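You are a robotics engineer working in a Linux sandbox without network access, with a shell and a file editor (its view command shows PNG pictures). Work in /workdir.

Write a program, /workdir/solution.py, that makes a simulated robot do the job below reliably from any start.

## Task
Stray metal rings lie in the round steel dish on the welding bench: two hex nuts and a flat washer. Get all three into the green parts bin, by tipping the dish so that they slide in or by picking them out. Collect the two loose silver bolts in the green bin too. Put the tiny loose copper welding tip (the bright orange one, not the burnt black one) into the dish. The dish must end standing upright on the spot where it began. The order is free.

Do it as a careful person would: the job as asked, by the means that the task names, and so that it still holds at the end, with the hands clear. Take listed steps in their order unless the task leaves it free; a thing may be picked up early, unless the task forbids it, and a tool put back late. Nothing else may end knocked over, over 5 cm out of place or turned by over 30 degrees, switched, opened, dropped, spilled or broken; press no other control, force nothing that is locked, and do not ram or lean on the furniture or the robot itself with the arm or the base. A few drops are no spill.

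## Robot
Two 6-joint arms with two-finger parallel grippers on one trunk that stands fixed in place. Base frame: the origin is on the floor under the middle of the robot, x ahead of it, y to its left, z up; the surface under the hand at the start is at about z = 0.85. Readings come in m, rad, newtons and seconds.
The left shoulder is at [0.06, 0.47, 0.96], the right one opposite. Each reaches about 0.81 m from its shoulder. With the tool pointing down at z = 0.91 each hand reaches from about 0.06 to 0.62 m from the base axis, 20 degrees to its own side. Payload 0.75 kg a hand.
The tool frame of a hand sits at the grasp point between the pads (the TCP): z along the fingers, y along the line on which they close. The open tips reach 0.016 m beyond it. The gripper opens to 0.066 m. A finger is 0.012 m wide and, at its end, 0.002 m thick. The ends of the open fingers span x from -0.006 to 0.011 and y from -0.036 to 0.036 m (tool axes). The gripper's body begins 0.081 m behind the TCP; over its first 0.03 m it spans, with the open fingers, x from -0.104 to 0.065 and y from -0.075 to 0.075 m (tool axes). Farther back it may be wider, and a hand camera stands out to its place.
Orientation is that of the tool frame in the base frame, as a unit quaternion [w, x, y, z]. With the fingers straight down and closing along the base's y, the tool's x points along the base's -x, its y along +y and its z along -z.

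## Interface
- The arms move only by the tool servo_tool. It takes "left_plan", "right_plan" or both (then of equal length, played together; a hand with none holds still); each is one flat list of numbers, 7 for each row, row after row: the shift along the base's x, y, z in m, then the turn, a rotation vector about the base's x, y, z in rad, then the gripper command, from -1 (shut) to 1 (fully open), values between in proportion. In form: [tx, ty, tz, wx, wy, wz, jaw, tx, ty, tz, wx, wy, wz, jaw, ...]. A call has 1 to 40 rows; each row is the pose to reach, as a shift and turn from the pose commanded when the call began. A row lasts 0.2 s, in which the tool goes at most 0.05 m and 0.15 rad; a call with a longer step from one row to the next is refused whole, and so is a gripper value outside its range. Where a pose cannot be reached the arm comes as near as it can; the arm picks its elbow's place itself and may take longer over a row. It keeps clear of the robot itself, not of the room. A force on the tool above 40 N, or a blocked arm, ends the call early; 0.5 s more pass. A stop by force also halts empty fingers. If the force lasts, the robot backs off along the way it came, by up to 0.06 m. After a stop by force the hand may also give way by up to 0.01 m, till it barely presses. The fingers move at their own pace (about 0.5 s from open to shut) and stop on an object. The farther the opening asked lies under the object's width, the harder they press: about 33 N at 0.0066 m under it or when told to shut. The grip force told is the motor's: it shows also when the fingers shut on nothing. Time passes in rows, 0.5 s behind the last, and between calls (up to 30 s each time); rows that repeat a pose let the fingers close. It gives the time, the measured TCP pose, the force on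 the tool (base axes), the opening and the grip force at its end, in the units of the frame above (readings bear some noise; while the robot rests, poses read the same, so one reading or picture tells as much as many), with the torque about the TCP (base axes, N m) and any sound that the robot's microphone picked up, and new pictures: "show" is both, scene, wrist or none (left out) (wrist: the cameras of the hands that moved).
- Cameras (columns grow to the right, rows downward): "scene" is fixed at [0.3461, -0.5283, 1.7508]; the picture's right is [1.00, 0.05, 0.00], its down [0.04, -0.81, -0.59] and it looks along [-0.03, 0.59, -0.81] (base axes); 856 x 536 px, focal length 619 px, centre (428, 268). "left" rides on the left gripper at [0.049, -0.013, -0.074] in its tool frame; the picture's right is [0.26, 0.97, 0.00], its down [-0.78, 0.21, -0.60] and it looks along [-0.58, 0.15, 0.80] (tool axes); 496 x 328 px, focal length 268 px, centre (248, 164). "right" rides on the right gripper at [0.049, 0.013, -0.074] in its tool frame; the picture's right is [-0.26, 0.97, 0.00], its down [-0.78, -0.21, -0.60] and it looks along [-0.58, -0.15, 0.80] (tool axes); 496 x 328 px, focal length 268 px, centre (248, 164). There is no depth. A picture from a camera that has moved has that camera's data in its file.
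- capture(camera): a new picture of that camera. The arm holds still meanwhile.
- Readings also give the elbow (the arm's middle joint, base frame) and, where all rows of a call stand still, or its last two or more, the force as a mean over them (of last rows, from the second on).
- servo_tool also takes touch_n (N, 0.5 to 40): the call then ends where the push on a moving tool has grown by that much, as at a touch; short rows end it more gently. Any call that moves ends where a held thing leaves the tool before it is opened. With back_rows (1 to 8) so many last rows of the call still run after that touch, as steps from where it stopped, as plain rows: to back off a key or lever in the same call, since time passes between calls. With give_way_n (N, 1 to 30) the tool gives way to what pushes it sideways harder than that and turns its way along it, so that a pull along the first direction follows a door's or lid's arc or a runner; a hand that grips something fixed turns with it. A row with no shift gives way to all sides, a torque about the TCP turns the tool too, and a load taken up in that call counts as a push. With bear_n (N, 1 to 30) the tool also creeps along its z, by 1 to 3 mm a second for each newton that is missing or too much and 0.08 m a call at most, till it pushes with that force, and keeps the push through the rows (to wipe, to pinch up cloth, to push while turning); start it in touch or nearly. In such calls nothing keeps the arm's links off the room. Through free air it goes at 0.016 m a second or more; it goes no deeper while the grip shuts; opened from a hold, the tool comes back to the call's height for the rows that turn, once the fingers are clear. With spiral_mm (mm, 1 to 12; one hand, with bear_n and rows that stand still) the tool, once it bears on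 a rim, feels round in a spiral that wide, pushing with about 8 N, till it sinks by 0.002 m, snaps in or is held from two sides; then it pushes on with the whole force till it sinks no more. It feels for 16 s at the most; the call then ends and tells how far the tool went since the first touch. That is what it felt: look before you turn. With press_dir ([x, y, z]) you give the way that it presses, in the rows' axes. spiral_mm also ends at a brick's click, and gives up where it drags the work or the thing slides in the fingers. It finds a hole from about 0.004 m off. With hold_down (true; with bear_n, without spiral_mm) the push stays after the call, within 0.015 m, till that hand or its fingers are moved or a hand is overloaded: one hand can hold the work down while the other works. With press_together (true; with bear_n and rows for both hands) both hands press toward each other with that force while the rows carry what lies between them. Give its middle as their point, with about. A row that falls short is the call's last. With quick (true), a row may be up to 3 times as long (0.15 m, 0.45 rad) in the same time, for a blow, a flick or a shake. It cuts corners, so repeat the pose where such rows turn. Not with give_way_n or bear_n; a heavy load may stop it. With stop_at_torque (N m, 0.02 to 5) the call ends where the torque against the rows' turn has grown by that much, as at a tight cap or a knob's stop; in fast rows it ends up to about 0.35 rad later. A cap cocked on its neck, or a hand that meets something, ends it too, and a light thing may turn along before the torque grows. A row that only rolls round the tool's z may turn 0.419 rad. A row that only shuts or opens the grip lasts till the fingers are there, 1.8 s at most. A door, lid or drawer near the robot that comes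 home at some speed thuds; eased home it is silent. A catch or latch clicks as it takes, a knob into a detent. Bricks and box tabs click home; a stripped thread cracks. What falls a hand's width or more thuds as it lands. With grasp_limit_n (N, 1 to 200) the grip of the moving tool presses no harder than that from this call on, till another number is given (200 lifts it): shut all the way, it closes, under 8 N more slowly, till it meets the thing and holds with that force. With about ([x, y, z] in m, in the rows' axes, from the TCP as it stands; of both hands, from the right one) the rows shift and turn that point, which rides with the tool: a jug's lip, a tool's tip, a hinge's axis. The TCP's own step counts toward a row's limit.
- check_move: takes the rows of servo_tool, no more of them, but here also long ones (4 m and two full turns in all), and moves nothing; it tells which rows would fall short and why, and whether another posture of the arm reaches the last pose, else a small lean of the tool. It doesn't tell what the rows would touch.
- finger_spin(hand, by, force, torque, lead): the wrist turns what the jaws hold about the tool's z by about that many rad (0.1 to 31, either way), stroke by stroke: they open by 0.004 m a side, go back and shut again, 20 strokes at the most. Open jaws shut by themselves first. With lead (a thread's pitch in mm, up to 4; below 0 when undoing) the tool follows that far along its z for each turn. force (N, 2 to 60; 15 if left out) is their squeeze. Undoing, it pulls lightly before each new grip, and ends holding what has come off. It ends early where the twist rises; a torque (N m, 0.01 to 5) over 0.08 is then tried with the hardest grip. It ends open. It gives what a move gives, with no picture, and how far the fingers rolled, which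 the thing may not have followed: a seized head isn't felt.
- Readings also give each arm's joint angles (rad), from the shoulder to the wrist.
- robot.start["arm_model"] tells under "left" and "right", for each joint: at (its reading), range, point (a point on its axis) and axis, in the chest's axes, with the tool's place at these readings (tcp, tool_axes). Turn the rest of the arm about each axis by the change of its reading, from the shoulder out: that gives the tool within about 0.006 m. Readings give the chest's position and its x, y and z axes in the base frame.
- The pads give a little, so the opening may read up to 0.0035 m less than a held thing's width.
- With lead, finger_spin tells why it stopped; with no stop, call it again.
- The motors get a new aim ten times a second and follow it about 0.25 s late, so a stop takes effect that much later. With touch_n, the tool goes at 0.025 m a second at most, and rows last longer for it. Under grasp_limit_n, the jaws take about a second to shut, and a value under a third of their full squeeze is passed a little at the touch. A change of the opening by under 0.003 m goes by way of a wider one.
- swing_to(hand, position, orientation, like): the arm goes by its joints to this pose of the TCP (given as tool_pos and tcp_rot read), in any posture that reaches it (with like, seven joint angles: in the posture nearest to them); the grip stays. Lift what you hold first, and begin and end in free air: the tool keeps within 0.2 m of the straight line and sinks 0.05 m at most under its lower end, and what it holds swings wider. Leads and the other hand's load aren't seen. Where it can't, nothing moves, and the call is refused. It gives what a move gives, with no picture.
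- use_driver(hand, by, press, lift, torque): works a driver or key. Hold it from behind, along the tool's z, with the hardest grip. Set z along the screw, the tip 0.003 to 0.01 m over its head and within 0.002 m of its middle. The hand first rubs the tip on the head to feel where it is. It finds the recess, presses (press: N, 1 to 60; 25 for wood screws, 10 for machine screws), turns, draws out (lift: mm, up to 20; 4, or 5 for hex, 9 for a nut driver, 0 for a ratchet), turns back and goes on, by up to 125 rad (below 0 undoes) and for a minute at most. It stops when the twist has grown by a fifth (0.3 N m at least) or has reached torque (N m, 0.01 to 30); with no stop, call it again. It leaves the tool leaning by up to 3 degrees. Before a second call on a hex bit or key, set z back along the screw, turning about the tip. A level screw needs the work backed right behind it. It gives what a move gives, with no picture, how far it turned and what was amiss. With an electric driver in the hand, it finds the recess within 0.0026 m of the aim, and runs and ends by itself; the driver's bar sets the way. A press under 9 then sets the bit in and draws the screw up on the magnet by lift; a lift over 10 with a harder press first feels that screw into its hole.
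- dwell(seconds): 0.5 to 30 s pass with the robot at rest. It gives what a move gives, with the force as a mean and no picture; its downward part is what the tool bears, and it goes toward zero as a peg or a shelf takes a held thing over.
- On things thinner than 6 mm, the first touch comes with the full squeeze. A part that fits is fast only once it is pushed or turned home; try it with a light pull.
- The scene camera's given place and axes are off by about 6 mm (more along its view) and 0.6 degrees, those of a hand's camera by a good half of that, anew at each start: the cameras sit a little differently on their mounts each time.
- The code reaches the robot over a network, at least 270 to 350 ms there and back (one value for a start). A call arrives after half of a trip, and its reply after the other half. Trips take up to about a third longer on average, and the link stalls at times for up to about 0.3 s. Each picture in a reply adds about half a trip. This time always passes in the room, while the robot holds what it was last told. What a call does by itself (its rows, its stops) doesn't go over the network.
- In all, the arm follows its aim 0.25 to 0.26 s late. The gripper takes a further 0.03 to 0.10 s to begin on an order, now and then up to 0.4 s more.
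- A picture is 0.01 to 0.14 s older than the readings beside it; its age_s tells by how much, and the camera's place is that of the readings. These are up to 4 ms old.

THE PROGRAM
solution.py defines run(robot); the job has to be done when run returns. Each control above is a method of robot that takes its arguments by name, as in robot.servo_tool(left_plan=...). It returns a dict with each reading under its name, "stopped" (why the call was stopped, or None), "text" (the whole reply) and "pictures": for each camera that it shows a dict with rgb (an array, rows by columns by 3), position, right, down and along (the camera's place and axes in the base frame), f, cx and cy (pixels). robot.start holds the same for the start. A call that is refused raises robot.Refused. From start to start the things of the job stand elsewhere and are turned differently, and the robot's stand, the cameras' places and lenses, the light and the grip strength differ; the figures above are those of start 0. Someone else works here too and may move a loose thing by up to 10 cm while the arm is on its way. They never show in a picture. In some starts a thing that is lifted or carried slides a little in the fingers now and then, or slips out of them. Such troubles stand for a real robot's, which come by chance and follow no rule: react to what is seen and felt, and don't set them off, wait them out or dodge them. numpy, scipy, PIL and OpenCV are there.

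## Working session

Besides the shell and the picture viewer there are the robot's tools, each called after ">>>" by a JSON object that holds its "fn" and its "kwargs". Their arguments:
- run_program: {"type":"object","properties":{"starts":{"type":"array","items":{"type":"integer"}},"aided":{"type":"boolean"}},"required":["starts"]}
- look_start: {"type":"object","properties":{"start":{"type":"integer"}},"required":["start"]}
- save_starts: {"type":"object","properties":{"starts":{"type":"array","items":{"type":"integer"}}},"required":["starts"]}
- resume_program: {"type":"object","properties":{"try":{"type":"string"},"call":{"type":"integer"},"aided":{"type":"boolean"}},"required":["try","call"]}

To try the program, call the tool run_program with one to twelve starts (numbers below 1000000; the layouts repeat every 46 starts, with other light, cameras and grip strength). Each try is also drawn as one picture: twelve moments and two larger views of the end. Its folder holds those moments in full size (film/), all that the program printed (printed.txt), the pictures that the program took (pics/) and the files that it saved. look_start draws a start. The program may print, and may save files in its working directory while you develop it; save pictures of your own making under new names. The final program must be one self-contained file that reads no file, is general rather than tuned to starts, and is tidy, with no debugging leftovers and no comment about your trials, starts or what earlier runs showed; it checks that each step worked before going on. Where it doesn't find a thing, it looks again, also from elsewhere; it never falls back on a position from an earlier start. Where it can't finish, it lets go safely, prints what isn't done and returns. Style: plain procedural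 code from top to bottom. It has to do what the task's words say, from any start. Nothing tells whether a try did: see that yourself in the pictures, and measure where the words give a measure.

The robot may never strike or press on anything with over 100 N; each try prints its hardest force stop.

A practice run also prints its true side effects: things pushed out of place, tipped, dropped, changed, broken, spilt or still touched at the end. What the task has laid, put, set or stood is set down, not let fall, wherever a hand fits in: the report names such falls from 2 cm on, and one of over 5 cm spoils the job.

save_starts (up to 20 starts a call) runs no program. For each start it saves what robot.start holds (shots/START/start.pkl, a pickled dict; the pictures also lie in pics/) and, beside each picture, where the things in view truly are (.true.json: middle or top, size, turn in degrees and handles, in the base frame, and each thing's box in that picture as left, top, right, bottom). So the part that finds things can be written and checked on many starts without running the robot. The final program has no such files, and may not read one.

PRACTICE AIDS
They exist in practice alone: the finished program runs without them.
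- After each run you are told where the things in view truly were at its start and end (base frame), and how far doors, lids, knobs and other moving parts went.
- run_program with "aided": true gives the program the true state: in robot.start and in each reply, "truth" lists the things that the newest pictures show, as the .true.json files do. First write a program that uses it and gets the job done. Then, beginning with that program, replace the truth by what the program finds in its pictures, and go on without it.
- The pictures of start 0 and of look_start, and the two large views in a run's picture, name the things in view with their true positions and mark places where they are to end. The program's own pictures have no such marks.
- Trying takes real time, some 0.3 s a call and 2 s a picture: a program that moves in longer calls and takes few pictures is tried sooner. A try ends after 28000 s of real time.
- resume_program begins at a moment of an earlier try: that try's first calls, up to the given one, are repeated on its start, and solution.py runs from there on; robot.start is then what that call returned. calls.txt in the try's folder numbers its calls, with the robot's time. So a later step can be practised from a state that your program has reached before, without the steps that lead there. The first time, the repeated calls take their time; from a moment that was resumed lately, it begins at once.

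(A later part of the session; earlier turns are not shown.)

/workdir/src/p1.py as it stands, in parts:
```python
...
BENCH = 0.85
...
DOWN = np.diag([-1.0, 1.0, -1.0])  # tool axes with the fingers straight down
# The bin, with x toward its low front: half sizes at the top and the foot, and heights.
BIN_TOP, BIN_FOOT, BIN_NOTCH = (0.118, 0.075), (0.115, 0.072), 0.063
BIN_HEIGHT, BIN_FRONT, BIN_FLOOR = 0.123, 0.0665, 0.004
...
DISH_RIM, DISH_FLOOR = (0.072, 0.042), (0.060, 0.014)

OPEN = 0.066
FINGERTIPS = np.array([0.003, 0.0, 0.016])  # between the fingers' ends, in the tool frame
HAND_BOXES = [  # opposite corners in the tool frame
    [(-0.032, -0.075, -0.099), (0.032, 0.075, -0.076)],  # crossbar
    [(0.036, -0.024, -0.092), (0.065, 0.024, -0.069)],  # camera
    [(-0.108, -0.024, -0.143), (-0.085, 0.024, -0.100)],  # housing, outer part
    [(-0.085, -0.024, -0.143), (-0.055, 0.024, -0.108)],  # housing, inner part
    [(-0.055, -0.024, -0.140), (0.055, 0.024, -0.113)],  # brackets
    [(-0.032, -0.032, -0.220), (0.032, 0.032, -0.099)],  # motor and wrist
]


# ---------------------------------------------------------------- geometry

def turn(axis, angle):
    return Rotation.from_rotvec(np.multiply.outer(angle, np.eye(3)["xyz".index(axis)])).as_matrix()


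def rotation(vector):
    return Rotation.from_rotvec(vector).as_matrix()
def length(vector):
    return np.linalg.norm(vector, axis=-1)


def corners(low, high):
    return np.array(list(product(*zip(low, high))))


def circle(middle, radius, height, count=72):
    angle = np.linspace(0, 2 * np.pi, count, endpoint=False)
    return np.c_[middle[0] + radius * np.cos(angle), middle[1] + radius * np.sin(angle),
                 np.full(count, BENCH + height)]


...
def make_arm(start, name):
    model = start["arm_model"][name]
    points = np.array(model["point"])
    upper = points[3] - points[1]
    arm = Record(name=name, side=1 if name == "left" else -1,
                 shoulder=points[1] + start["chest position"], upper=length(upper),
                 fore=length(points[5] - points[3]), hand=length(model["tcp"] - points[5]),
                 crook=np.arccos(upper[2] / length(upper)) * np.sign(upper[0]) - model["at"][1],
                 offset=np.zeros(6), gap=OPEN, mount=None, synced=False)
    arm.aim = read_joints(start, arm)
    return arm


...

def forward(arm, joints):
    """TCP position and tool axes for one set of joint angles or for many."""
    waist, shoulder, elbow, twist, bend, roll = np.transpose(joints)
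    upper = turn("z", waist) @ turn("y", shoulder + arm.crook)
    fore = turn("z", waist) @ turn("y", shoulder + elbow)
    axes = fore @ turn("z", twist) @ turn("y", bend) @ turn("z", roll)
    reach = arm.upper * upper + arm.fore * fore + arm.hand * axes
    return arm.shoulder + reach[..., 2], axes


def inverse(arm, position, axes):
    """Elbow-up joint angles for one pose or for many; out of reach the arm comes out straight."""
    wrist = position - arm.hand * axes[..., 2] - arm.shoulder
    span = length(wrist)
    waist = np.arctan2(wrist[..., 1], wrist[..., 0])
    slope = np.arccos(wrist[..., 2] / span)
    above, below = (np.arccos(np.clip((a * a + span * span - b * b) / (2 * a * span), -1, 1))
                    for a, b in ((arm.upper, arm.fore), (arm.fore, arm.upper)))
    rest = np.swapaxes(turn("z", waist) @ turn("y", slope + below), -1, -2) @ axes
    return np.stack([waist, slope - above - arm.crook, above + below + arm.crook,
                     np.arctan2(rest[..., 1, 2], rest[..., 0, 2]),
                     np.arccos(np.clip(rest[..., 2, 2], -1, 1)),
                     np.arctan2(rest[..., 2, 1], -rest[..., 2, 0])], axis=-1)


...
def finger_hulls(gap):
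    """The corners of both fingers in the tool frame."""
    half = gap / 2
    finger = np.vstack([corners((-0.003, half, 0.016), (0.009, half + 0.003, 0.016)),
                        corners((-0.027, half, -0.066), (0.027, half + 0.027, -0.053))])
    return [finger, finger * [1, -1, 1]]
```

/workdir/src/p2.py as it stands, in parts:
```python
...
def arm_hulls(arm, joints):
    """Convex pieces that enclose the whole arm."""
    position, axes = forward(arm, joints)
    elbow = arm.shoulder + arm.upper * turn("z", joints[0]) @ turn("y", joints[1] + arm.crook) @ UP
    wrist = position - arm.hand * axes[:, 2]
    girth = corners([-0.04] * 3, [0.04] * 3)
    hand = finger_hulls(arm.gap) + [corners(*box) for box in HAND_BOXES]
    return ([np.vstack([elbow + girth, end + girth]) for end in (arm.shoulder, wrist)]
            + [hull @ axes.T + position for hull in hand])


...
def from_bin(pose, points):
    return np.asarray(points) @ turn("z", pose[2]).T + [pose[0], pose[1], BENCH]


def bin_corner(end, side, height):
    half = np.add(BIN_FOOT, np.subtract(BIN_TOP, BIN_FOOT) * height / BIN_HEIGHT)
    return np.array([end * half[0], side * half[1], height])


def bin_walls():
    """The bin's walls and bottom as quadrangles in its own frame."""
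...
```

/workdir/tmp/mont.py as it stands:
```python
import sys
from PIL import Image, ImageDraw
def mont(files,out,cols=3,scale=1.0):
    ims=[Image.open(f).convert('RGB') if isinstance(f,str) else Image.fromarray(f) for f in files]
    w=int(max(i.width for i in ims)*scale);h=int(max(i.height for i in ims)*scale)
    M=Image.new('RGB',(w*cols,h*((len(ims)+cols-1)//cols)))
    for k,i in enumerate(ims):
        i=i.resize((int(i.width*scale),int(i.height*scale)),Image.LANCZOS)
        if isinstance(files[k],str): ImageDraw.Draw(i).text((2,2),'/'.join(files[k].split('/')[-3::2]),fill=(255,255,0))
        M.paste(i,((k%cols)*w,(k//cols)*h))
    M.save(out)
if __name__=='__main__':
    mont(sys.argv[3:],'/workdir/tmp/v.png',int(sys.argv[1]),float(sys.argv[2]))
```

View /workdir/tmp/v.png

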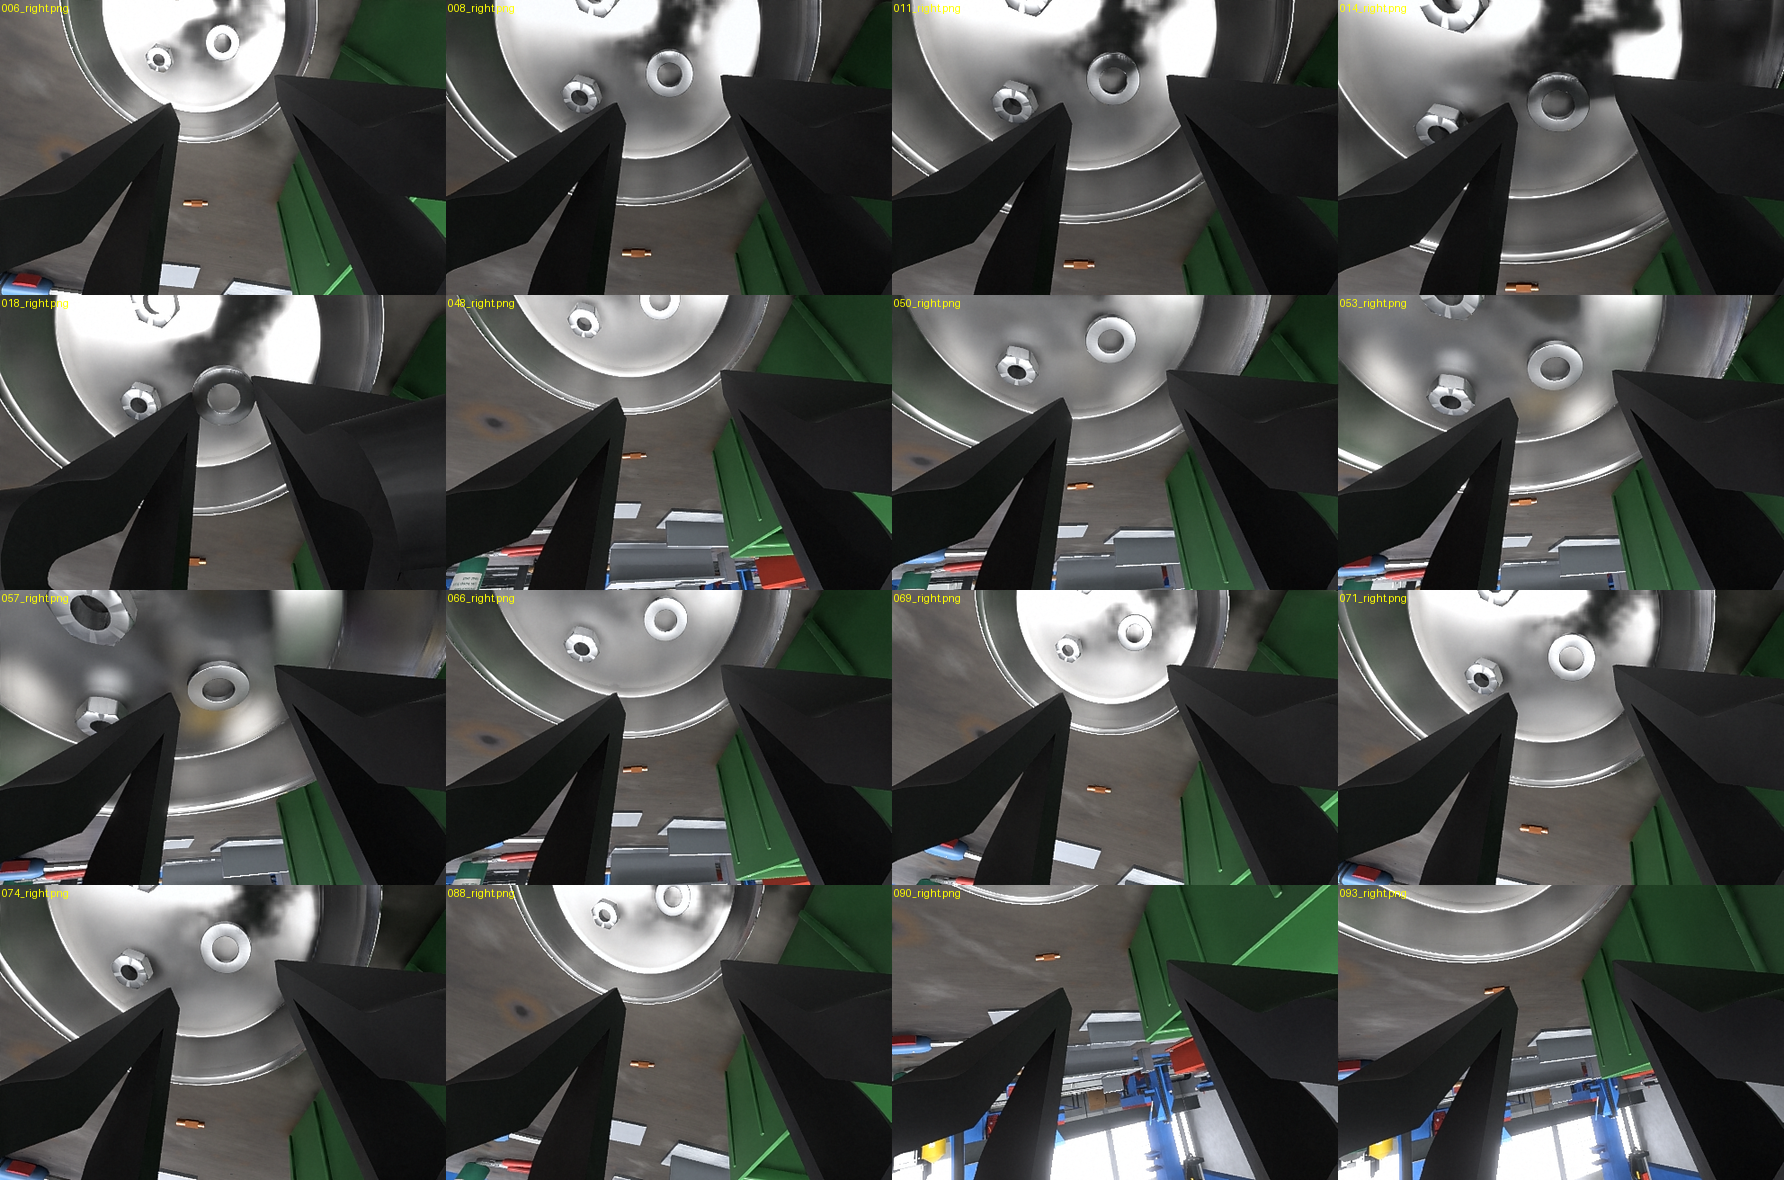

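```bash
cd /workdir && python3 tmp/mont.py 2 1.0 shots/1/pics/*scene.png shots/9/pics/*scene.png shots/20/pics/*scene.png shots/34/pics/*scene.png; python3 - <<'E'
import json,glob,collections,numpy as np
D=collections.defaultdict(list)
for s in range(36):
    for f in glob.glob(f'shots/{s}/pics/*scene*.true.json'):
        t=json.load(open(f))
        t=t if isinstance(t,list) else t.get('things',t)
        for x in t: D[x['name']].append(list(x.get('centre',x.get('top',[0,0,0])))+list(x['size'])+[x.get('yaw',0)])
np.set_printoptions(suppress=True,precision=3,linewidth=200)
for k,v in D.items():
    v=np.array(v);print(k,len(v),v.min(0),v.max(0))
E
cat > tmp/a.py <<'E'
import pickle,sys
exec(open('src/p1.py').read()+open('src/p2.py').read())
np.set_printoptions(suppress=True,precision=4,linewidth=200)
L=pickle.load(open('runs/007_start34/log.pkl','rb'))
a=make_arm(L[0][2],'right');print(a.crook,L[0][2]['arm_model']['right']['range'])
cmd=None
for i,(n,k,r) in enumerate(L):
    if n=='swing_to' and k['hand']=='right': cmd=np.array(k['position'])
    if 'right_plan' in k:
        cmd=cmd+np.array(k['right_plan'][-7:-4])
        if r['stopped']: cmd=np.array(r['right_tool_pos'])
        if i in(6,16,17,19,23,33,36,57,61,65,67,68,70,74,76,84,87,91): print(i,np.round((np.array(r['right_tool_pos'])-cmd)*1e3,1))
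print(L[61][2]['text'])
E
python3 tmp/a.py
```

```text
0.1959243936219933 [[-3.05433, 3.05433], [-1.81514, 1.22173], [0.0, 0.0], [0.03491, 3.10669], [-3.05433, 3.05433], [-1.8326, 2.19911], [-3.05433, 3.05433]]
6 [-0.6 -0.8 -3.5]
16 [-1.5 -1.  -1. ]
17 [-0.8 -0.8 -1.5]
19 [ -1.9  -2.5 -20.6]
23 [-0.5 -2.2 -0.7]
33 [ 0.3 -2.1 -1.3]
36 [ -2.6  -1.7 -20.8]
57 [ 0.3 -0.7 -1. ]
61 [0. 0. 0.]
65 [ -0.2  -0.9 -13.3]
67 [2.1 0.9 6.7]
68 [2.2 0.5 7.9]
70 [  0.5   1.5 -11.7]
74 [1.6 0.3 6.8]
76 [ 2.1 -0.8  8.6]
84 [2.  1.8 7.3]
87 [-0.1 -0.5 -9.9]
91 [1.5 0.8 6.6]
time: 81.4
left_tool_pos: [0.3005, 0.4701, 1.1357]
left_tcp_rot: [-0.01, -0.001, 1.0, 0.001]
left_wrist_force: [2.7, -0.1, 3.9]
left_moment: [0.02, 0.41, 0.03]
left_finger_gap: 0.0659
left_grip_force: 0.1
left_joint angles: [0.002, -0.347, 0.0, 1.672, -0.002, 1.838, 0.002]
left_elbow: [0.014, 0.4698, 1.2619]
right_tool_pos: [0.3743, -0.157, 0.9096]
right_tcp_rot: [0.046, -0.297, 0.952, -0.06]
right_wrist_force: [-3.1, -4.1, -2.7]
right_moment: [0.54, -0.19, 0.07]
right_finger_gap: 0.0403
right_grip_force: 0.1
right_joint angles: [0.852, 0.36, 0.0, 1.595, -0.164, 1.175, 0.309]
right_elbow: [0.1657, -0.349, 1.22]
right joints allow a turn about the tool's z of: [2.618, -3.316]
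chest position: [0.0001, 0.0, 0.9599]
chest axes: [[1.0, 0.0001, 0.0], [-0.0001, 1.0, -0.0001], [0.0, 0.0001, 1.0]]
stops so far: 1, the hardest at 46 N
stopped in row 2 (right hand): the force on the tool passed its limit at 46 N (the readings are from after the stop); the commanded pose is now the measured oneTraceback (most recent call last):
  File "<stdin>", line 7, in <module>
KeyError: 'size'
```

View /workdir/tmp/v.png

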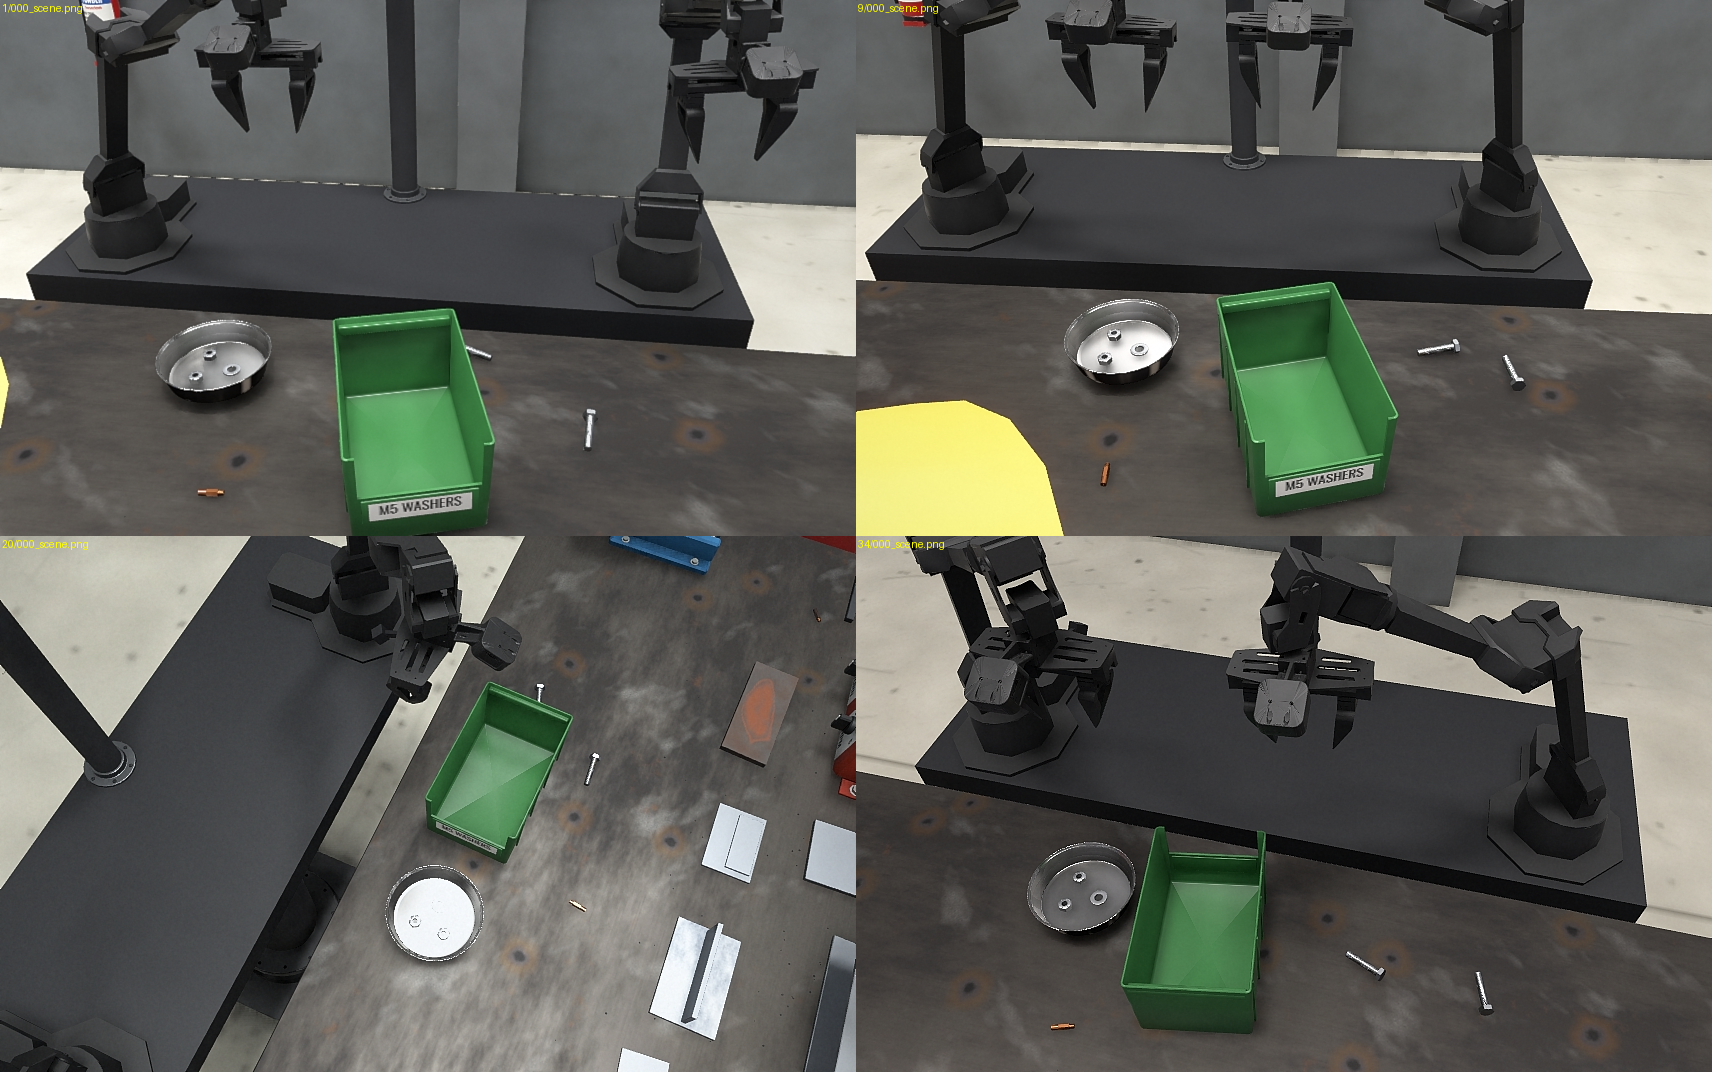

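```bash
cd /workdir && python3 - <<'E'
import json,glob,collections,numpy as np
D=collections.defaultdict(list)
for s in range(36):
    seen=set()
    for f in glob.glob(f'shots/{s}/pics/*.true.json'):
        t=json.load(open(f))
        t=t if isinstance(t,list) else t.get('things',t)
        for x in t:
            if 'size' not in x:
                if s==0: print(x)
                continue
            key=(x['name'],tuple(x.get('centre',x.get('top',[0,0,0]))))
            if key in seen: continue
            seen.add(key)
            D[x['name']].append(list(key[1])+list(x['size'])+[x.get('yaw',0)])
np.set_printoptions(suppress=True,precision=3,linewidth=200)
for k,v in D.items():
    try: v=np.array(v);print(k,len(v),v.min(0),v.max(0))
    except Exception as e: print(k,v[0])
E
cat tmp/t_cal.py | head -60
```

```text
washer 36 [  0.307  -0.369   0.865   0.024   0.024   0.003 -90.   ] [  0.542   0.009   0.865   0.024   0.024   0.003 -90.   ]
parts bin 36 [   0.315   -0.162    0.912    0.15     0.235    0.125 -163.   ] [  0.539   0.236   0.912   0.15    0.235   0.125 157.   ]
nut 72 [  0.283  -0.409   0.868   0.019   0.016   0.008 -90.   ] [  0.566  -0.031   0.868   0.019   0.016   0.008 -90.   ]
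bolt 72 [   0.244    0.059    0.859    0.058    0.02     0.017 -175.   ] [  0.625   0.511   0.859   0.058   0.02    0.017 180.   ]
new contact tip 36 [   0.474   -0.318    0.853    0.028    0.008    0.007 -174.   ] [  0.709   0.083   0.853   0.028   0.008   0.007 175.   ]
steel parts dish 36 [  0.307  -0.389   0.871   0.15    0.146   0.042 -90.   ] [  0.542  -0.011   0.871   0.15    0.146   0.042 -90.   ]
import pickle,sys,json,time
exec(open('src/p1.py').read()+open('src/p2.py').read())
np.set_printoptions(suppress=True,linewidth=200)
def mkjob(st):
    job=Record(reply=st,arms=[make_arm(st,n) for n in('left','right')],scene_error=np.zeros(6),gains={n:white_balance(p) for n,p in st['pictures'].items()})
    for a in job.arms: a.mount=fit_mount(a,[st])
    return job
if 1:
  out=[]
  for s in range(36):
    st=pickle.load(open(f'shots/{s}/start.pkl','rb'));job=Record(reply=st,arms=[make_arm(st,n) for n in('left','right')],scene_error=np.zeros(6),gains={n:white_balance(p) for n,p in st['pictures'].items()})
    B=[t for t in json.load(open(f'shots/{s}/pics/000_scene.true.json'))['things'] if t['name']=='parts bin'][0]
    t=time.time();v=current_view(job,None);p=find_bin(v)
    out.append(f"{s}: "+('None' if p is None else f"{np.round((p[:2]-B['centre'][:2])*1e3)} {(np.degrees(p[2])-B['yaw']+90+180)%360-180:.0f} {bin_overlap(v,p,green_mask(v)):.2f}"))
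  print(' | '.join(out),time.time()-t)
_,X=pickle.load(open('tmp/cal.pkl','rb'));rng=np.random.default_rng(0)
for k,s in enumerate((7,23,34)):
    L=pickle.load(open(f'runs/005_start{s}/log.pkl','rb'));job=mkjob(L[0][1]);V={'left':[],'right':[],'scene':[]}
    B=[t for t in L[0][1]['truth'] if t['name']=='parts bin'][0];a=np.radians(B['yaw']-90);bt=np.array(B['centre'][:2])-.0037*np.array([np.cos(a),np.sin(a)])
    for _,r,_ in L[1:]:
        job.reply=r
        for h in r['pictures']: V[h].append(current_view(job,{'left':job.arms[0],'right':job.arms[1],'scene':None}[h]))
    p=find_bin(V['scene'][0])
    for rep in range(4):
        vs=[V['scene'][0]]+[V[h][i] for h in('left','right') for i in rng.integers(0,5,4)+[0,6,11,17]]
        t=time.time();F=[fit_calibration(job,vs,p+[0,0,f]) for f in(0,np.pi)];e,x=min(F,key=lambda f:f[0])
        print(s,np.round([f[0] for f in F],2),np.round((x[:2]-bt)*1e3),np.round(np.degrees(x[9:]-X[2*k:2*k+2].ravel()),1),round(time.time()-t,1))
```

```bash
cd /workdir && cp -r src src_old && python3 - <<'E'
s=open('src/p1.py').read()
s=s.replace('''def turn(axis, angle):
    return Rotation.from_rotvec(np.multiply.outer(angle, np.eye(3)["xyz".index(axis)])).as_matrix()
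''','''def turn(axis, angle):
    """The rotation about that axis, for one angle or for many."""
    skew = np.cross(np.eye(3), np.eye(3)["xyz".index(axis)])
    return np.eye(3) + np.multiply.outer(np.sin(angle), skew) + np.multiply.outer(1 - np.cos(angle), skew @ skew)
''')
s=s.replace('''out of reach the arm comes out straight."""
    wrist = position - arm.hand * axes[..., 2] - arm.shoulder
    span = length(wrist)
''','''a pose out of reach is pulled in."""
    wrist = position - arm.hand * axes[..., 2] - arm.shoulder
    span = np.minimum(length(wrist), arm.upper + arm.fore - 0.009)
''').replace("slope = np.arccos(wrist[..., 2] / span)","slope = np.arccos(wrist[..., 2] / length(wrist))")
s=s.replace('''def forward(arm, joints):
    """TCP position and tool axes for one set of joint angles or for many."""
    waist, shoulder, elbow, twist, bend, roll = np.transpose(joints)
    upper = turn("z", waist) @ turn("y", shoulder + arm.crook)
    fore = turn("z", waist) @ turn("y", shoulder + elbow)
    axes = fore @ turn("z", twist) @ turn("y", bend) @ turn("z", roll)
    reach = arm.upper * upper + arm.fore * fore + arm.hand * axes
    return arm.shoulder + reach[..., 2], axes
''','''def elbow_place(arm, joints):
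    return arm.shoulder + arm.upper * turn("z", joints[..., 0]) @ turn("y", joints[..., 1] + arm.crook) @ UP


def forward(arm, joints):
    """TCP position and tool axes for one set of joint angles or for many."""
    waist, shoulder, elbow, twist, bend, roll = joints.T
    fore = turn("z", waist) @ turn("y", shoulder + elbow)
    axes = fore @ turn("z", twist) @ turn("y", bend) @ turn("z", roll)
    return elbow_place(arm, joints) + (arm.fore * fore + arm.hand * axes) @ UP, axes
''')
s=s.replace('''    half = gap / 2
    finger = np.vstack([corners((-0.003, half, 0.016), (0.009, half + 0.003, 0.016)),
                        corners((-0.027, half, -0.066), (0.027, half + 0.027, -0.053))])
''','''    end = corners((-0.003, 0, 0.016), (0.009, 0.003, 0.016))
    root = corners((-0.027, 0, -0.053), (0.027, 0.027, -0.053))
    finger = np.vstack([end[::2], root[::2]]) + [0, gap / 2, 0]
''')
s=s.replace('''offset=np.zeros(6), gap=OPEN, mount=None, synced=False)''','''offset=np.zeros(6), lead=np.array(FRICTION_LEAD), rising=np.zeros(6, int),
                 gap=OPEN, load=None, mount=None)''')
s=s.replace('''OPEN = 0.066
''','''KINDS = {  # sizes of the loose things, the opening that fits round one, and how many there are
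    "washer": Record(long=0.024, wide=0.024, high=0.003, opening=0.038, count=1),
    "nut": Record(long=0.018, wide=0.018, high=0.008, opening=0.033, count=2),
    "bolt": Record(long=0.058, wide=0.010, high=0.014, opening=0.038, count=2),
    "tip": Record(long=0.028, wide=0.007, high=0.007, opening=0.042, count=1),
}

OPEN = 0.066
''')
s=s.replace('''# motor and wrist
]
''','''# motor and wrist
]
JOINT_RANGE = np.array([[-2.0, -1.0, 0.5, -1.9, 0.3, -2.9], [2.0, 1.17, 2.75, 1.9, 2.1, 2.9]])
# First guess of how far each joint's command must lead it, going down and going up.
FRICTION_LEAD = [[-0.003, -0.030, -0.013, -0.003, -0.007, -0.003], [0.003, 0.0, 0.004, 0.003, 0.004, 0.003]]
''')
open('src/p1.py','w').write(s)
s=open('src/p2.py').read()
s=s.replace('''    elbow = arm.shoulder + arm.upper * turn("z", joints[0]) @ turn("y", joints[1] + arm.crook) @ UP
    wrist = position - arm.hand * axes[:, 2]
''','''    elbow, wrist = elbow_place(arm, joints), position - arm.hand * axes[:, 2]
''')
open('src/p2.py','w').write(s)
E
cat > src/p4.py <<'E'
# ---------------------------------------------------------------- planning

def spine(thing):
    """The two ends of the thing's middle line."""
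    size = KINDS[thing.kind]
    half = (size.long - size.wide) / 2 * np.array([np.cos(thing.heading), np.sin(thing.heading)])
    return np.array([thing.at - half, thing.at + half])


def map_cells(points):
    cells = ((np.asarray(points)[..., :2] - MAP_CORNER) * 1000).astype(np.int32)
    return np.clip(cells, 0, MAP_SIZE - 1)


def height_map(job):
    """Height above the bench per square mm, in three layers with ever wider margins round things."""
    walls = from_bin(job.bin, bin_walls())
    strokes = [(0.0, 1.1, [(0.0, 0.0), (0.3, 0.0)]),
               (BIN_FLOOR, 2 * BIN_FOOT[1], from_bin(job.bin, [(-0.04, 0, 0), (0.04, 0, 0)]))]
    strokes += [(wall[2, 2] - BENCH + 0.003, 0.014, wall[2:]) for wall in walls[:4]]
    strokes += [(BIN_HEIGHT + 0.003, 0.014, wall[1:3]) for wall in walls[5:]]
    strokes += [(BIN_HEIGHT, 0.014, from_bin(job.bin, [(-BIN_LIP, y, 0) for y in (-BIN_NOTCH, BIN_NOTCH)]))]
    if job.dish is not None:
        strokes += [(DISH_FLOOR[1], 2 * DISH_RIM[0], [job.dish] * 2),
                    (DISH_RIM[1] + 0.002, 0.014, circle(job.dish, DISH_RIM[0] - 0.001, 0))]
    for thing in job.things:
        size, floor = KINDS[thing.kind], FLOORS[thing.place]
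        strokes += [(floor + size.high, size.wide + 0.002, spine(thing))]
        if thing.kind == "bolt":
            strokes += [(floor + BOLT_HEAD, BOLT_HEAD, spine(thing)[[1, 1]])]
    layers = []
    for margin in (0.0, 0.004, 0.012):
        layer = np.full(MAP_SIZE[::-1], BIN_HEIGHT, np.float32)
        cv2.rectangle(layer, *map_cells(FREE).tolist(), 0, -1)
        for height, width, line in sorted(strokes[1:], key=lambda stroke: stroke[0]):
            cv2.polylines(layer, [map_cells(line)], True, height, round(1000 * (width + 2 * margin)))
        layers.append(layer)
    return np.dstack(layers)


def hand_points(gap, load):
    """Points along all edges of the hand and of what it holds, in the tool frame."""
    hulls = finger_hulls(gap) + [corners(np.subtract(low, 0.003), np.add(high, 0.003)) for low, high in HAND_BOXES]
    hulls += [load.hull] if load else []
    edges = [(hull[i], hull[i + bit]) for hull in hulls for i in range(8) for bit in (1, 2, 4) if not i & bit]
    return np.unique(np.vstack([np.linspace(a, b, int(length(b - a) / 0.013) + 2) for a, b in edges]), axis=0)


def sinking(heights, arm, position, axes, points):
    """For each pose, how deep hand and forearm would dip into each layer of the height map."""
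    wrist, elbow = position - arm.hand * axes[..., 2], elbow_place(arm, inverse(arm, position, axes))
    spots = np.concatenate([position[:, None] + points @ np.swapaxes(axes, 1, 2),
                            np.linspace(wrist, elbow, 24, axis=1) - 0.04 * UP], axis=1)
    cells = map_cells(spots)
    return (heights[cells[..., 1], cells[..., 0]] + BENCH - spots[..., 2:]).max(axis=1)


def strain(joints):
    """How far the joints pass their range, or fold the hand's housing against the forearm."""
    bend, roll = joints[..., 4], joints[..., 5]
    folded = -0.885 * np.sin(bend) * np.cos(roll) - 0.466 * np.cos(bend) - 0.85
    return np.abs(joints - np.clip(joints, *JOINT_RANGE)).sum(axis=-1) + np.maximum(folded, 0)


def pose_cost(heights, arm, position, axes, points):
    """Under 1 for a pose that can be reached, and left upward, without touching anything."""
    joints = inverse(arm, position, axes)
    fault = strain(joints) / 10 + length(forward(arm, joints)[0] - position)
    dip = sinking(heights, arm, position, axes, points)
    for lift in (0.06, 0.11, 0.16):
        raised = np.maximum(position, [-np.inf, -np.inf, BENCH + 0.02 + lift])
        above = inverse(arm, raised, axes)
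        reached = forward(arm, above)[0]
        bent = (length(reached - raised) > 0.001) & (fault < 0.01)
        dip[bent] = np.maximum(dip[bent], sinking(heights, arm, reached[bent], axes[bent], points))
        fault += strain(above) / 10
    fault += np.maximum(dip[:, 0] - 0.001, 0)
    tight = np.tanh(np.maximum(dip[:, 1:], 0) / 0.01) @ [0.15, 0.04]
    return (fault > 1e-6) + 30 * fault + tight + 0.01 * joints[:, 3] ** 2 + 0.003 * joints[:, 5] ** 2


def search(cost, low, high):
    """The values within these bounds of the least cost, by ever finer random trials, and that cost."""
    dice = np.random.default_rng(0)
    trials = dice.uniform(low, high, (1500, len(low)))
    for kept, spread in ((60, 0.1), (40, 0.06), (20, 0.04), (10, 0.02), (5, 0.01)):
        best = trials[np.argsort(cost(trials))[:kept]]
        steps = dice.normal(size=(300, len(low))) * spread * np.minimum(np.subtract(high, low), 2)
        trials = np.vstack([best, np.clip(dice.choice(best, 300) + steps, low, high)])
    costs = cost(trials)
    return trials[costs.argmin()], costs.min()


def attitude(angles):
    """Tool axes from a yaw, a lean about the closing line and a tilt of that line."""
    return turn("z", angles[..., 0]) @ turn("x", angles[..., 2]) @ turn("y", angles[..., 1]) @ DOWN


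def pinch_position(thing, axes, gap):
    """The TCP position at which the fingers stand on the thing's floor, one on each side of it."""
    ends = np.vstack([finger[:4] for finger in finger_hulls(gap)])
    middle = FINGERTIPS - np.multiply.outer(np.tanh(3 * axes[..., 2, 0]), [0.003, 0, 0])
    middle = (axes @ middle[..., None])[..., 0] - axes[..., 2] * KINDS[thing.kind].high / 2
    height = BENCH + FLOORS[thing.place] - (axes[..., 2, :] @ ends.T).min(axis=-1, keepdims=True)
    return np.concatenate([thing.at - middle[..., :2], height], axis=-1)


def skew_to(thing, axes):
    """The angle from the closing line to the line across the thing; rings have none."""
    along = np.abs(axes[..., :2, 1] @ [np.cos(thing.heading), np.sin(thing.heading)])
    return np.arcsin(np.minimum(along, 1)) * (thing.kind in ("bolt", "tip"))


def grasp_cost(heights, arm, thing, angles):
    axes, gap = attitude(angles), KINDS[thing.kind].opening
    position, points = pinch_position(thing, axes, gap), hand_points(gap, None)
    skew = skew_to(thing, axes)
    if thing.kind == "tip":
        skew = np.minimum(skew, 0.45 + np.pi / 2 - skew)
    free = [pose_cost(heights, arm, position - back * axes[..., 2], axes, points) for back in (0, STAND_OFF)]
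    return np.maximum(*free) + 0.4 * angles[:, 1] ** 2 + 4 * angles[:, 2] ** 2 + 0.3 * skew ** 2 + 0.5 * skew ** 4


def plan_grasp(heights, arm, thing):
    tilt = 0.05 if thing.kind == "washer" else 0.2
    angles, cost = search(lambda trials: grasp_cost(heights, arm, thing, trials),
                          [-np.pi, -0.85, -tilt], [np.pi, 0.7, tilt])
    size, axes = KINDS[thing.kind], attitude(angles)
    endwise = skew_to(thing, axes) > 1.0
    half = np.array([size.wide, size.long, size.high] if endwise else [size.long, size.wide, size.high]) / 2
    middle = np.r_[thing.at, BENCH + FLOORS[thing.place] + half[2]] - pinch_position(thing, axes, 2 * half[1])
    hull = (middle + corners(-half, half) @ turn("z", angles[0]).T) @ axes
    return Record(arm=arm, kind=thing.kind, angles=angles, span=2 * half[1], hull=hull, cost=cost)


def plan_release(job, heights, grasp, place, taker=None):
    """The best pose to set the load down in that place; on the bench, where the taker can get it."""
    arm, points = grasp.arm, hand_points(grasp.span + RELEASE_PLAY, grasp)
    middle = {"bin": job.bin[:2], "dish": job.dish, "bench": RELAY[0]}[place]
    room = {"bin": np.array([0.08, 0.08]), "dish": np.array([0.025, 0.025]), "bench": RELAY[1]}[place]

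    def resting(trials):
        axes = attitude(trials)
        position = np.c_[trials[:, 3:], np.full(len(trials), BENCH)] - axes @ grasp.hull.mean(axis=0)
        lift = sinking(heights, arm, position, axes, points)[:, 0]
        return position + np.outer(lift, UP), axes, lift - FLOORS[place] - KINDS[grasp.kind].high / 2

    def cost(trials):
        position, axes, fall = resting(trials)
        spots = trials[:, 3:]
        total = pose_cost(heights, arm, position, axes, points) + 8 * fall + 200 * fall ** 2
        if place == "bin":
            return total + 50 * np.maximum(bin_distance(job, spots) + 0.025, 0) + 0.1 * (1 + axes[:, 2, 2])
        if place == "dish":
            return total + 3 * length(spots - job.dish) + 0.1 * (1 + axes[:, 2, 2])
        others = [bin_distance(job, spots), length(spots - job.dish) - 0.03]
        others += [length(spots - thing.at) + 0.03 for thing in job.things]
        far = np.maximum(length(spots - (taker or arm).shoulder[:2]) - 0.52, 0)
        return total + 6 * np.maximum(0.1 - np.min(others, axis=0), 0) + 10 * far ** 2

    best, least = search(cost, np.r_[-np.pi, -0.9, -0.8, middle - room], np.r_[np.pi, 0.8, 0.8, middle + room])
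    position, axes, fall = resting(best[None])
    return Record(place=place, at=best[3:], position=position[0], axes=axes[0], fall=fall[0], cost=least, angles=best[:3])


E
python3 - <<'E'
s=open('/workdir/src/p1.py').read()
s=s.replace('''UP = np''','''FREE = np.array([[0.0, -0.75], [0.82, 0.58]])  # corners of the area that is taken to be free of tall things
RELAY = np.array([[0.42, 0.0], [0.12, 0.3]])  # middle and half sizes of the area for changing hands
MAP_CORNER, MAP_SIZE = np.array([0.0, -0.8]), np.array([900, 1500])
UP = np''',1)
s=s.replace('''
KINDS = {''','''FLOORS = {"bench": 0.0, "bin": BIN_FLOOR, "dish": DISH_FLOOR[1]}

KINDS = {''').replace('''
OPEN = 0.066
''','''BOLT_HEAD = 0.019

OPEN, RELEASE_PLAY, STAND_OFF = 0.066, 0.012, 0.06
''').replace("BIN_TOP, BIN_FOOT, BIN_NOTCH = (0.118, 0.075), (0.115, 0.072), 0.063","BIN_TOP, BIN_FOOT, BIN_NOTCH, BIN_LIP = (0.118, 0.075), (0.115, 0.072), 0.063, 0.106")
open('/workdir/src/p1.py','w').write(s)
s=open('/workdir/src/p2.py').read()
s=s.replace('''def bin_corner(''','''def bin_distance(job, spots):
    """How far these spots lie outside the bin's walls; inside it is negative."""
    local = (spots - job.bin[:2]) @ turn("z", job.bin[2])[:2, :2]
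    return (np.abs(local) - BIN_TOP).max(axis=-1)


def bin_corner(''')
open('/workdir/src/p2.py','w').write(s)
E
cat > tmp/common.py <<'E'
import pickle,sys,json,time,glob
def truth0(s):
    T={}
    for f in glob.glob(f'shots/{s}/pics/*.true.json'):
        for x in json.load(open(f))['things']:
            if 'size' in x: T[(x['name'],tuple(x['centre']))]=x
    return list(T.values())
def world(T):
    B=[t for t in T if t['name']=='parts bin'][0];a=np.radians(B['yaw']-90)
    b=np.r_[np.array(B['centre'][:2])-.0037*np.array([np.cos(a),np.sin(a)]),a]
    d=np.array([t for t in T if 'dish' in t['name']][0]['centre'][:2])
    th=[Record(kind=t['name'].split()[-1],at=np.array(t['centre'][:2]),heading=np.radians(t['yaw']),place='dish' if t['name'] in('nut','washer') else 'bench') for t in T if t['name'].split()[-1] in KINDS]
    return b,d,th
np.set_printoptions(suppress=True,linewidth=220,precision=3)
E
cat > tmp/t_plan.py <<'E'
exec(''.join(open(f).read() for f in('src/p1.py','src/p2.py','src/p4.py','tmp/common.py')))
for s in map(int,sys.argv[1:]):
    st=pickle.load(open(f'shots/{s}/start.pkl','rb'));job=Record(arms=[make_arm(st,n) for n in('left','right')])
    job.bin,job.dish,job.things=world(truth0(s));t=time.time();out=[]
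    for th in sorted(job.things,key=lambda t:list(KINDS).index(t.kind)):
        if th.kind=='nut' and any('nut' in o for o in out): continue
        H=height_map(job);job.things=[x for x in job.things if x is not th];best=None
        for a in job.arms:
            if length(th.at-a.shoulder[:2])>.8: continue
            g=plan_grasp(H,a,th);r=plan_release(job,H,g,'dish' if th.kind=='tip' else 'bin')
            c=g.cost+r.cost+10*(g.cost>1)
            if best is None or c<best[0]: best=(c,g,r)
        c,g,r=best
        out.append(f"{th.kind[:3]} {g.arm.name[0]} {g.cost:.2f}({np.degrees(g.angles[1]):.0f},{np.degrees(g.angles[2]):.0f},{np.degrees(skew_to(th,attitude(g.angles))):.0f}) {r.cost:.2f} f{r.fall*1e3:.0f}")
    print(s,' | '.join(out),f'{time.time()-t:.0f}s',flush=True)
E
python3 tmp/t_plan.py 0 1
```

```text
0 was l 0.34(-34,3,0) 0.06 f7 | nut r 0.03(0,0,0) 0.56 f33 | bol l 0.01(0,-0,0) 0.04 f0 | bol l 0.00(0,-0,0) 0.07 f3 | tip r 0.00(0,-0,0) 0.02 f0 8s
1 was l 0.24(-34,3,0) 0.07 f3 | nut r 0.03(0,0,0) 2.34 f86 | bol l 0.14(21,2,19) 0.09 f8 | bol l 0.00(0,-0,0) 0.07 f1 | tip r 0.18(31,3,17) 0.03 f1 10s
```

```bash
cd /workdir && export OMP_NUM_THREADS=1 OPENBLAS_NUM_THREADS=1; (python3 tmp/t_plan.py $(seq 2 18) > tmp/o1.txt & python3 tmp/t_plan.py $(seq 19 35) > tmp/o2.txt; wait); cat tmp/o1.txt tmp/o2.txt
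```

```text
2 was r 0.01(0,0,0) 0.06 f3 | nut r 0.03(0,0,0) 0.06 f2 | bol l 0.00(1,-0,0) 0.03 f3 | bol l 0.00(0,0,1) 0.02 f2 | tip r 0.16(-20,0,90) 0.01 f0 11s
3 was r 0.01(-0,0,0) 0.01 f1 | nut r 0.03(0,0,0) 0.02 f2 | bol l 0.00(-0,0,0) 0.08 f3 | bol l 0.01(0,0,1) 0.08 f2 | tip r 0.06(-20,2,9) 0.02 f0 9s
4 was l 0.01(-2,-0,0) 0.02 f2 | nut l 0.04(-11,-0,0) 0.01 f1 | bol l 0.01(-4,0,2) 0.01 f1 | bol l 0.00(0,-0,0) 0.02 f3 | tip r 0.33(-49,2,18) 0.05 f4 11s
5 was r 0.01(0,0,0) 0.02 f0 | nut r 0.03(0,0,0) 0.02 f2 | bol l 0.09(14,-0,12) 0.12 f7 | bol l 0.00(-0,-0,2) 0.11 f7 | tip r 0.08(-18,4,12) 0.02 f0 11s
6 was r 0.01(-0,-0,0) 0.05 f5 | nut r 0.03(0,-0,0) 0.03 f1 | bol l 0.01(-7,-0,0) 0.01 f1 | bol l 0.09(-10,-3,16) 0.03 f2 | tip r 0.06(-16,-3,10) 0.03 f1 9s
7 was l 0.03(-13,-0,0) 0.02 f1 | nut l 0.11(-25,0,0) 0.03 f3 | bol l 0.01(1,-0,1) 0.02 f2 | bol l 0.23(9,-9,25) 0.03 f3 | tip r 0.06(6,-0,9) 0.02 f0 10s
8 was r 0.01(-0,-0,0) 0.16 f10 | nut r 0.03(0,0,0) 0.18 f12 | bol l 0.03(-15,-1,2) 0.05 f0 | bol l 0.00(-0,-0,0) 0.01 f2 | tip r 0.10(-24,-2,13) 0.03 f0 11s
9 was l 0.06(-20,1,0) 0.01 f0 | nut l 0.16(-33,0,0) 0.03 f2 | bol l 0.00(0,-0,1) 0.06 f3 | bol l 0.00(0,-0,0) 0.08 f3 | tip r 0.12(-30,1,9) 0.03 f0 10s
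10 was r 0.01(0,-0,0) 0.00 f0 | nut r 0.03(0,0,0) 0.01 f1 | bol l 0.01(4,-1,2) 0.02 f2 | bol l 0.01(1,0,1) 0.01 f1 | tip r 0.03(-10,2,4) 0.01 f0 12s
11 was r 0.01(-0,0,0) 0.01 f1 | nut r 0.03(0,-0,0) 0.01 f1 | bol r 0.07(-22,2,1) 0.07 f3 | bol l 0.00(0,0,0) 0.46 f29 | tip r 0.02(-9,0,1) 0.02 f0 8s
12 was r 0.01(-0,-0,0) 0.22 f15 | nut r 0.03(1,0,0) 0.19 f13 | bol l 0.01(-9,-0,1) 0.01 f0 | bol l 0.01(-9,-0,0) 0.00 f0 | tip r 0.12(20,5,17) 0.02 f1 10s
13 was r 0.01(0,0,0) 0.00 f0 | nut r 0.03(0,0,0) 0.01 f1 | bol l 0.11(-17,1,17) 0.07 f6 | bol l 0.00(-0,-0,0) 0.02 f1 | tip r 0.00(-0,0,0) 0.02 f0 10s
14 was l 0.02(-8,-0,0) 0.01 f0 | nut l 0.07(-19,-0,0) 0.01 f0 | bol l 0.01(-4,1,2) 0.01 f0 | bol l 0.00(1,-0,1) 0.01 f1 | tip r 0.52(-37,-10,36) 0.04 f2 10s
15 was l 0.17(-28,3,0) 0.03 f2 | nut l 0.22(37,-1,0) 0.04 f4 | bol l 0.01(-7,-0,2) 0.02 f1 | bol l 0.00(0,-0,0) 0.01 f1 | tip r 0.32(35,6,29) 0.04 f0 9s
16 was l 0.02(-7,0,0) 0.01 f1 | nut l 0.07(-18,0,0) 0.02 f2 | bol l 0.06(-19,-1,3) 0.05 f0 | bol l 0.01(-8,-0,4) 0.01 f1 | tip r 0.00(0,0,0) 0.01 f0 10s
17 was r 0.01(0,-0,0) 0.02 f2 | nut r 0.03(1,-0,0) 0.05 f1 | bol l 0.00(-2,-0,2) 0.01 f1 | bol l 0.01(1,0,0) 0.01 f1 | tip r 0.02(2,3,2) 0.02 f0 10s
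18 was r 0.01(-0,-0,0) 0.06 f2 | nut r 0.03(0,-0,0) 0.03 f3 | bol l 0.01(4,1,0) 0.02 f2 | bol l 0.01(1,-0,1) 0.01 f1 | tip r 0.00(-0,0,0) 0.01 f0 8s
19 was r 0.01(-0,-0,0) 0.25 f17 | nut r 0.03(0,-0,0) 0.31 f16 | bol l 0.00(0,0,1) 1.19 f58 | bol l 0.06(-22,2,3) 1.12 f54 | tip r 0.03(-15,1,3) 0.03 f1 8s
20 was l 0.02(-7,0,0) 0.02 f2 | nut l 0.06(-17,-0,0) 0.06 f2 | bol l 0.02(-9,-0,1) 0.01 f1 | bol l 0.21(31,-0,20) 0.15 f10 | tip l 0.25(-26,-9,17) 0.02 f0 11s
21 was l 0.03(-11,0,0) 0.01 f0 | nut l 0.09(-23,-0,0) 0.02 f0 | bol l 0.17(23,3,19) 0.10 f10 | bol l 0.01(-3,1,1) 0.00 f0 | tip r 0.24(31,6,23) 0.03 f0 10s
22 was r 0.01(0,-0,0) 0.08 f4 | nut r 0.03(0,0,0) 0.07 f6 | bol l 0.01(-9,0,0) 1.78 f75 | bol l 0.18(-26,4,18) 1.63 f68 | tip r 0.12(20,4,19) 0.02 f0 10s
23 was r 0.01(-0,0,0) 0.02 f0 | nut r 0.03(0,0,0) 0.03 f2 | bol l 0.14(-21,-3,18) 0.05 f1 | bol l 0.00(0,-0,0) 0.07 f3 | tip r 0.05(-15,-3,8) 0.02 f0 10s
24 was r 0.01(-0,-0,0) 0.33 f22 | nut r 0.03(0,0,0) 0.46 f29 | bol l 0.01(1,0,1) 0.02 f1 | bol l 0.01(-7,2,1) 0.01 f0 | tip r 0.12(-28,2,12) 0.03 f0 10s
25 was r 0.01(0,0,0) 1.42 f60 | nut r 0.03(1,0,0) 1.32 f57 | bol l 0.00(0,-0,0) 0.04 f1 | bol l 0.01(-7,-1,0) 0.01 f1 | tip r 0.01(-10,0,0) 0.01 f0 9s
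26 was r 0.01(-0,-0,0) 1.90 f74 | nut r 0.03(0,0,0) 1.83 f72 | bol l 0.00(1,0,1) 0.05 f1 | bol l 0.00(0,-0,0) 0.03 f3 | tip r 0.01(-9,0,1) 0.01 f0 11s
27 was r 0.01(-0,0,0) 0.05 f1 | nut r 0.03(0,-0,0) 0.03 f3 | bol l 0.00(0,-0,0) 0.08 f7 | bol l 0.00(0,0,0) 0.08 f7 | tip r 0.00(-3,0,0) 0.01 f0 10s
28 was r 0.01(0,-0,0) 0.01 f0 | nut r 0.03(0,-0,0) 0.04 f3 | bol l 0.00(0,-0,0) 0.25 f17 | bol l 0.01(-7,1,1) 0.15 f9 | tip r 0.00(-0,-0,0) 0.02 f0 8s
29 was r 0.01(-0,0,0) 0.20 f13 | nut r 0.03(0,0,0) 0.14 f8 | bol l 0.01(-7,0,0) 0.19 f13 | bol l 0.00(0,-0,0) 0.09 f5 | tip r 0.01(-6,1,0) 0.01 f0 10s
30 was l 0.02(-8,0,0) 0.01 f2 | nut l 0.07(-19,-0,0) 0.03 f3 | bol l 0.00(0,0,0) 0.04 f0 | bol l 0.00(0,0,0) 0.04 f0 | tip r 0.08(-21,-3,10) 0.03 f0 11s
31 was r 0.01(0,0,0) 0.02 f2 | nut r 0.03(0,-0,0) 0.06 f2 | bol l 0.00(0,0,1) 0.39 f25 | bol l 0.26(29,4,25) 0.44 f29 | tip r 0.07(-24,1,2) 0.02 f0 7s
32 was r 0.01(0,0,0) 0.08 f4 | nut r 0.03(1,-0,0) 0.07 f3 | bol l 0.00(0,0,0) 0.01 f1 | bol l 0.00(0,0,0) 0.01 f1 | tip r 0.00(0,0,0) 0.01 f0 10s
33 was r 0.01(0,-0,0) 0.15 f9 | nut r 0.03(0,-0,0) 0.07 f7 | bol l 0.21(26,5,19) 0.11 f11 | bol l 0.00(2,-0,1) 0.01 f1 | tip r 0.00(0,-0,1) 0.02 f0 11s
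34 was r 0.01(-0,-0,0) 0.05 f3 | nut r 0.03(0,-0,0) 0.03 f1 | bol l 0.01(1,-0,1) 0.05 f2 | bol l 0.00(-0,-0,0) 0.05 f1 | tip r 0.02(-9,-2,4) 0.02 f0 10s
35 was l 0.01(0,-0,0) 0.02 f2 | nut l 0.03(-8,0,0) 0.01 f1 | bol l 0.00(0,0,0) 0.01 f0 | bol l 0.00(0,-0,0) 0.01 f1 | tip r 0.08(-21,2,5) 0.02 f0 10s
```

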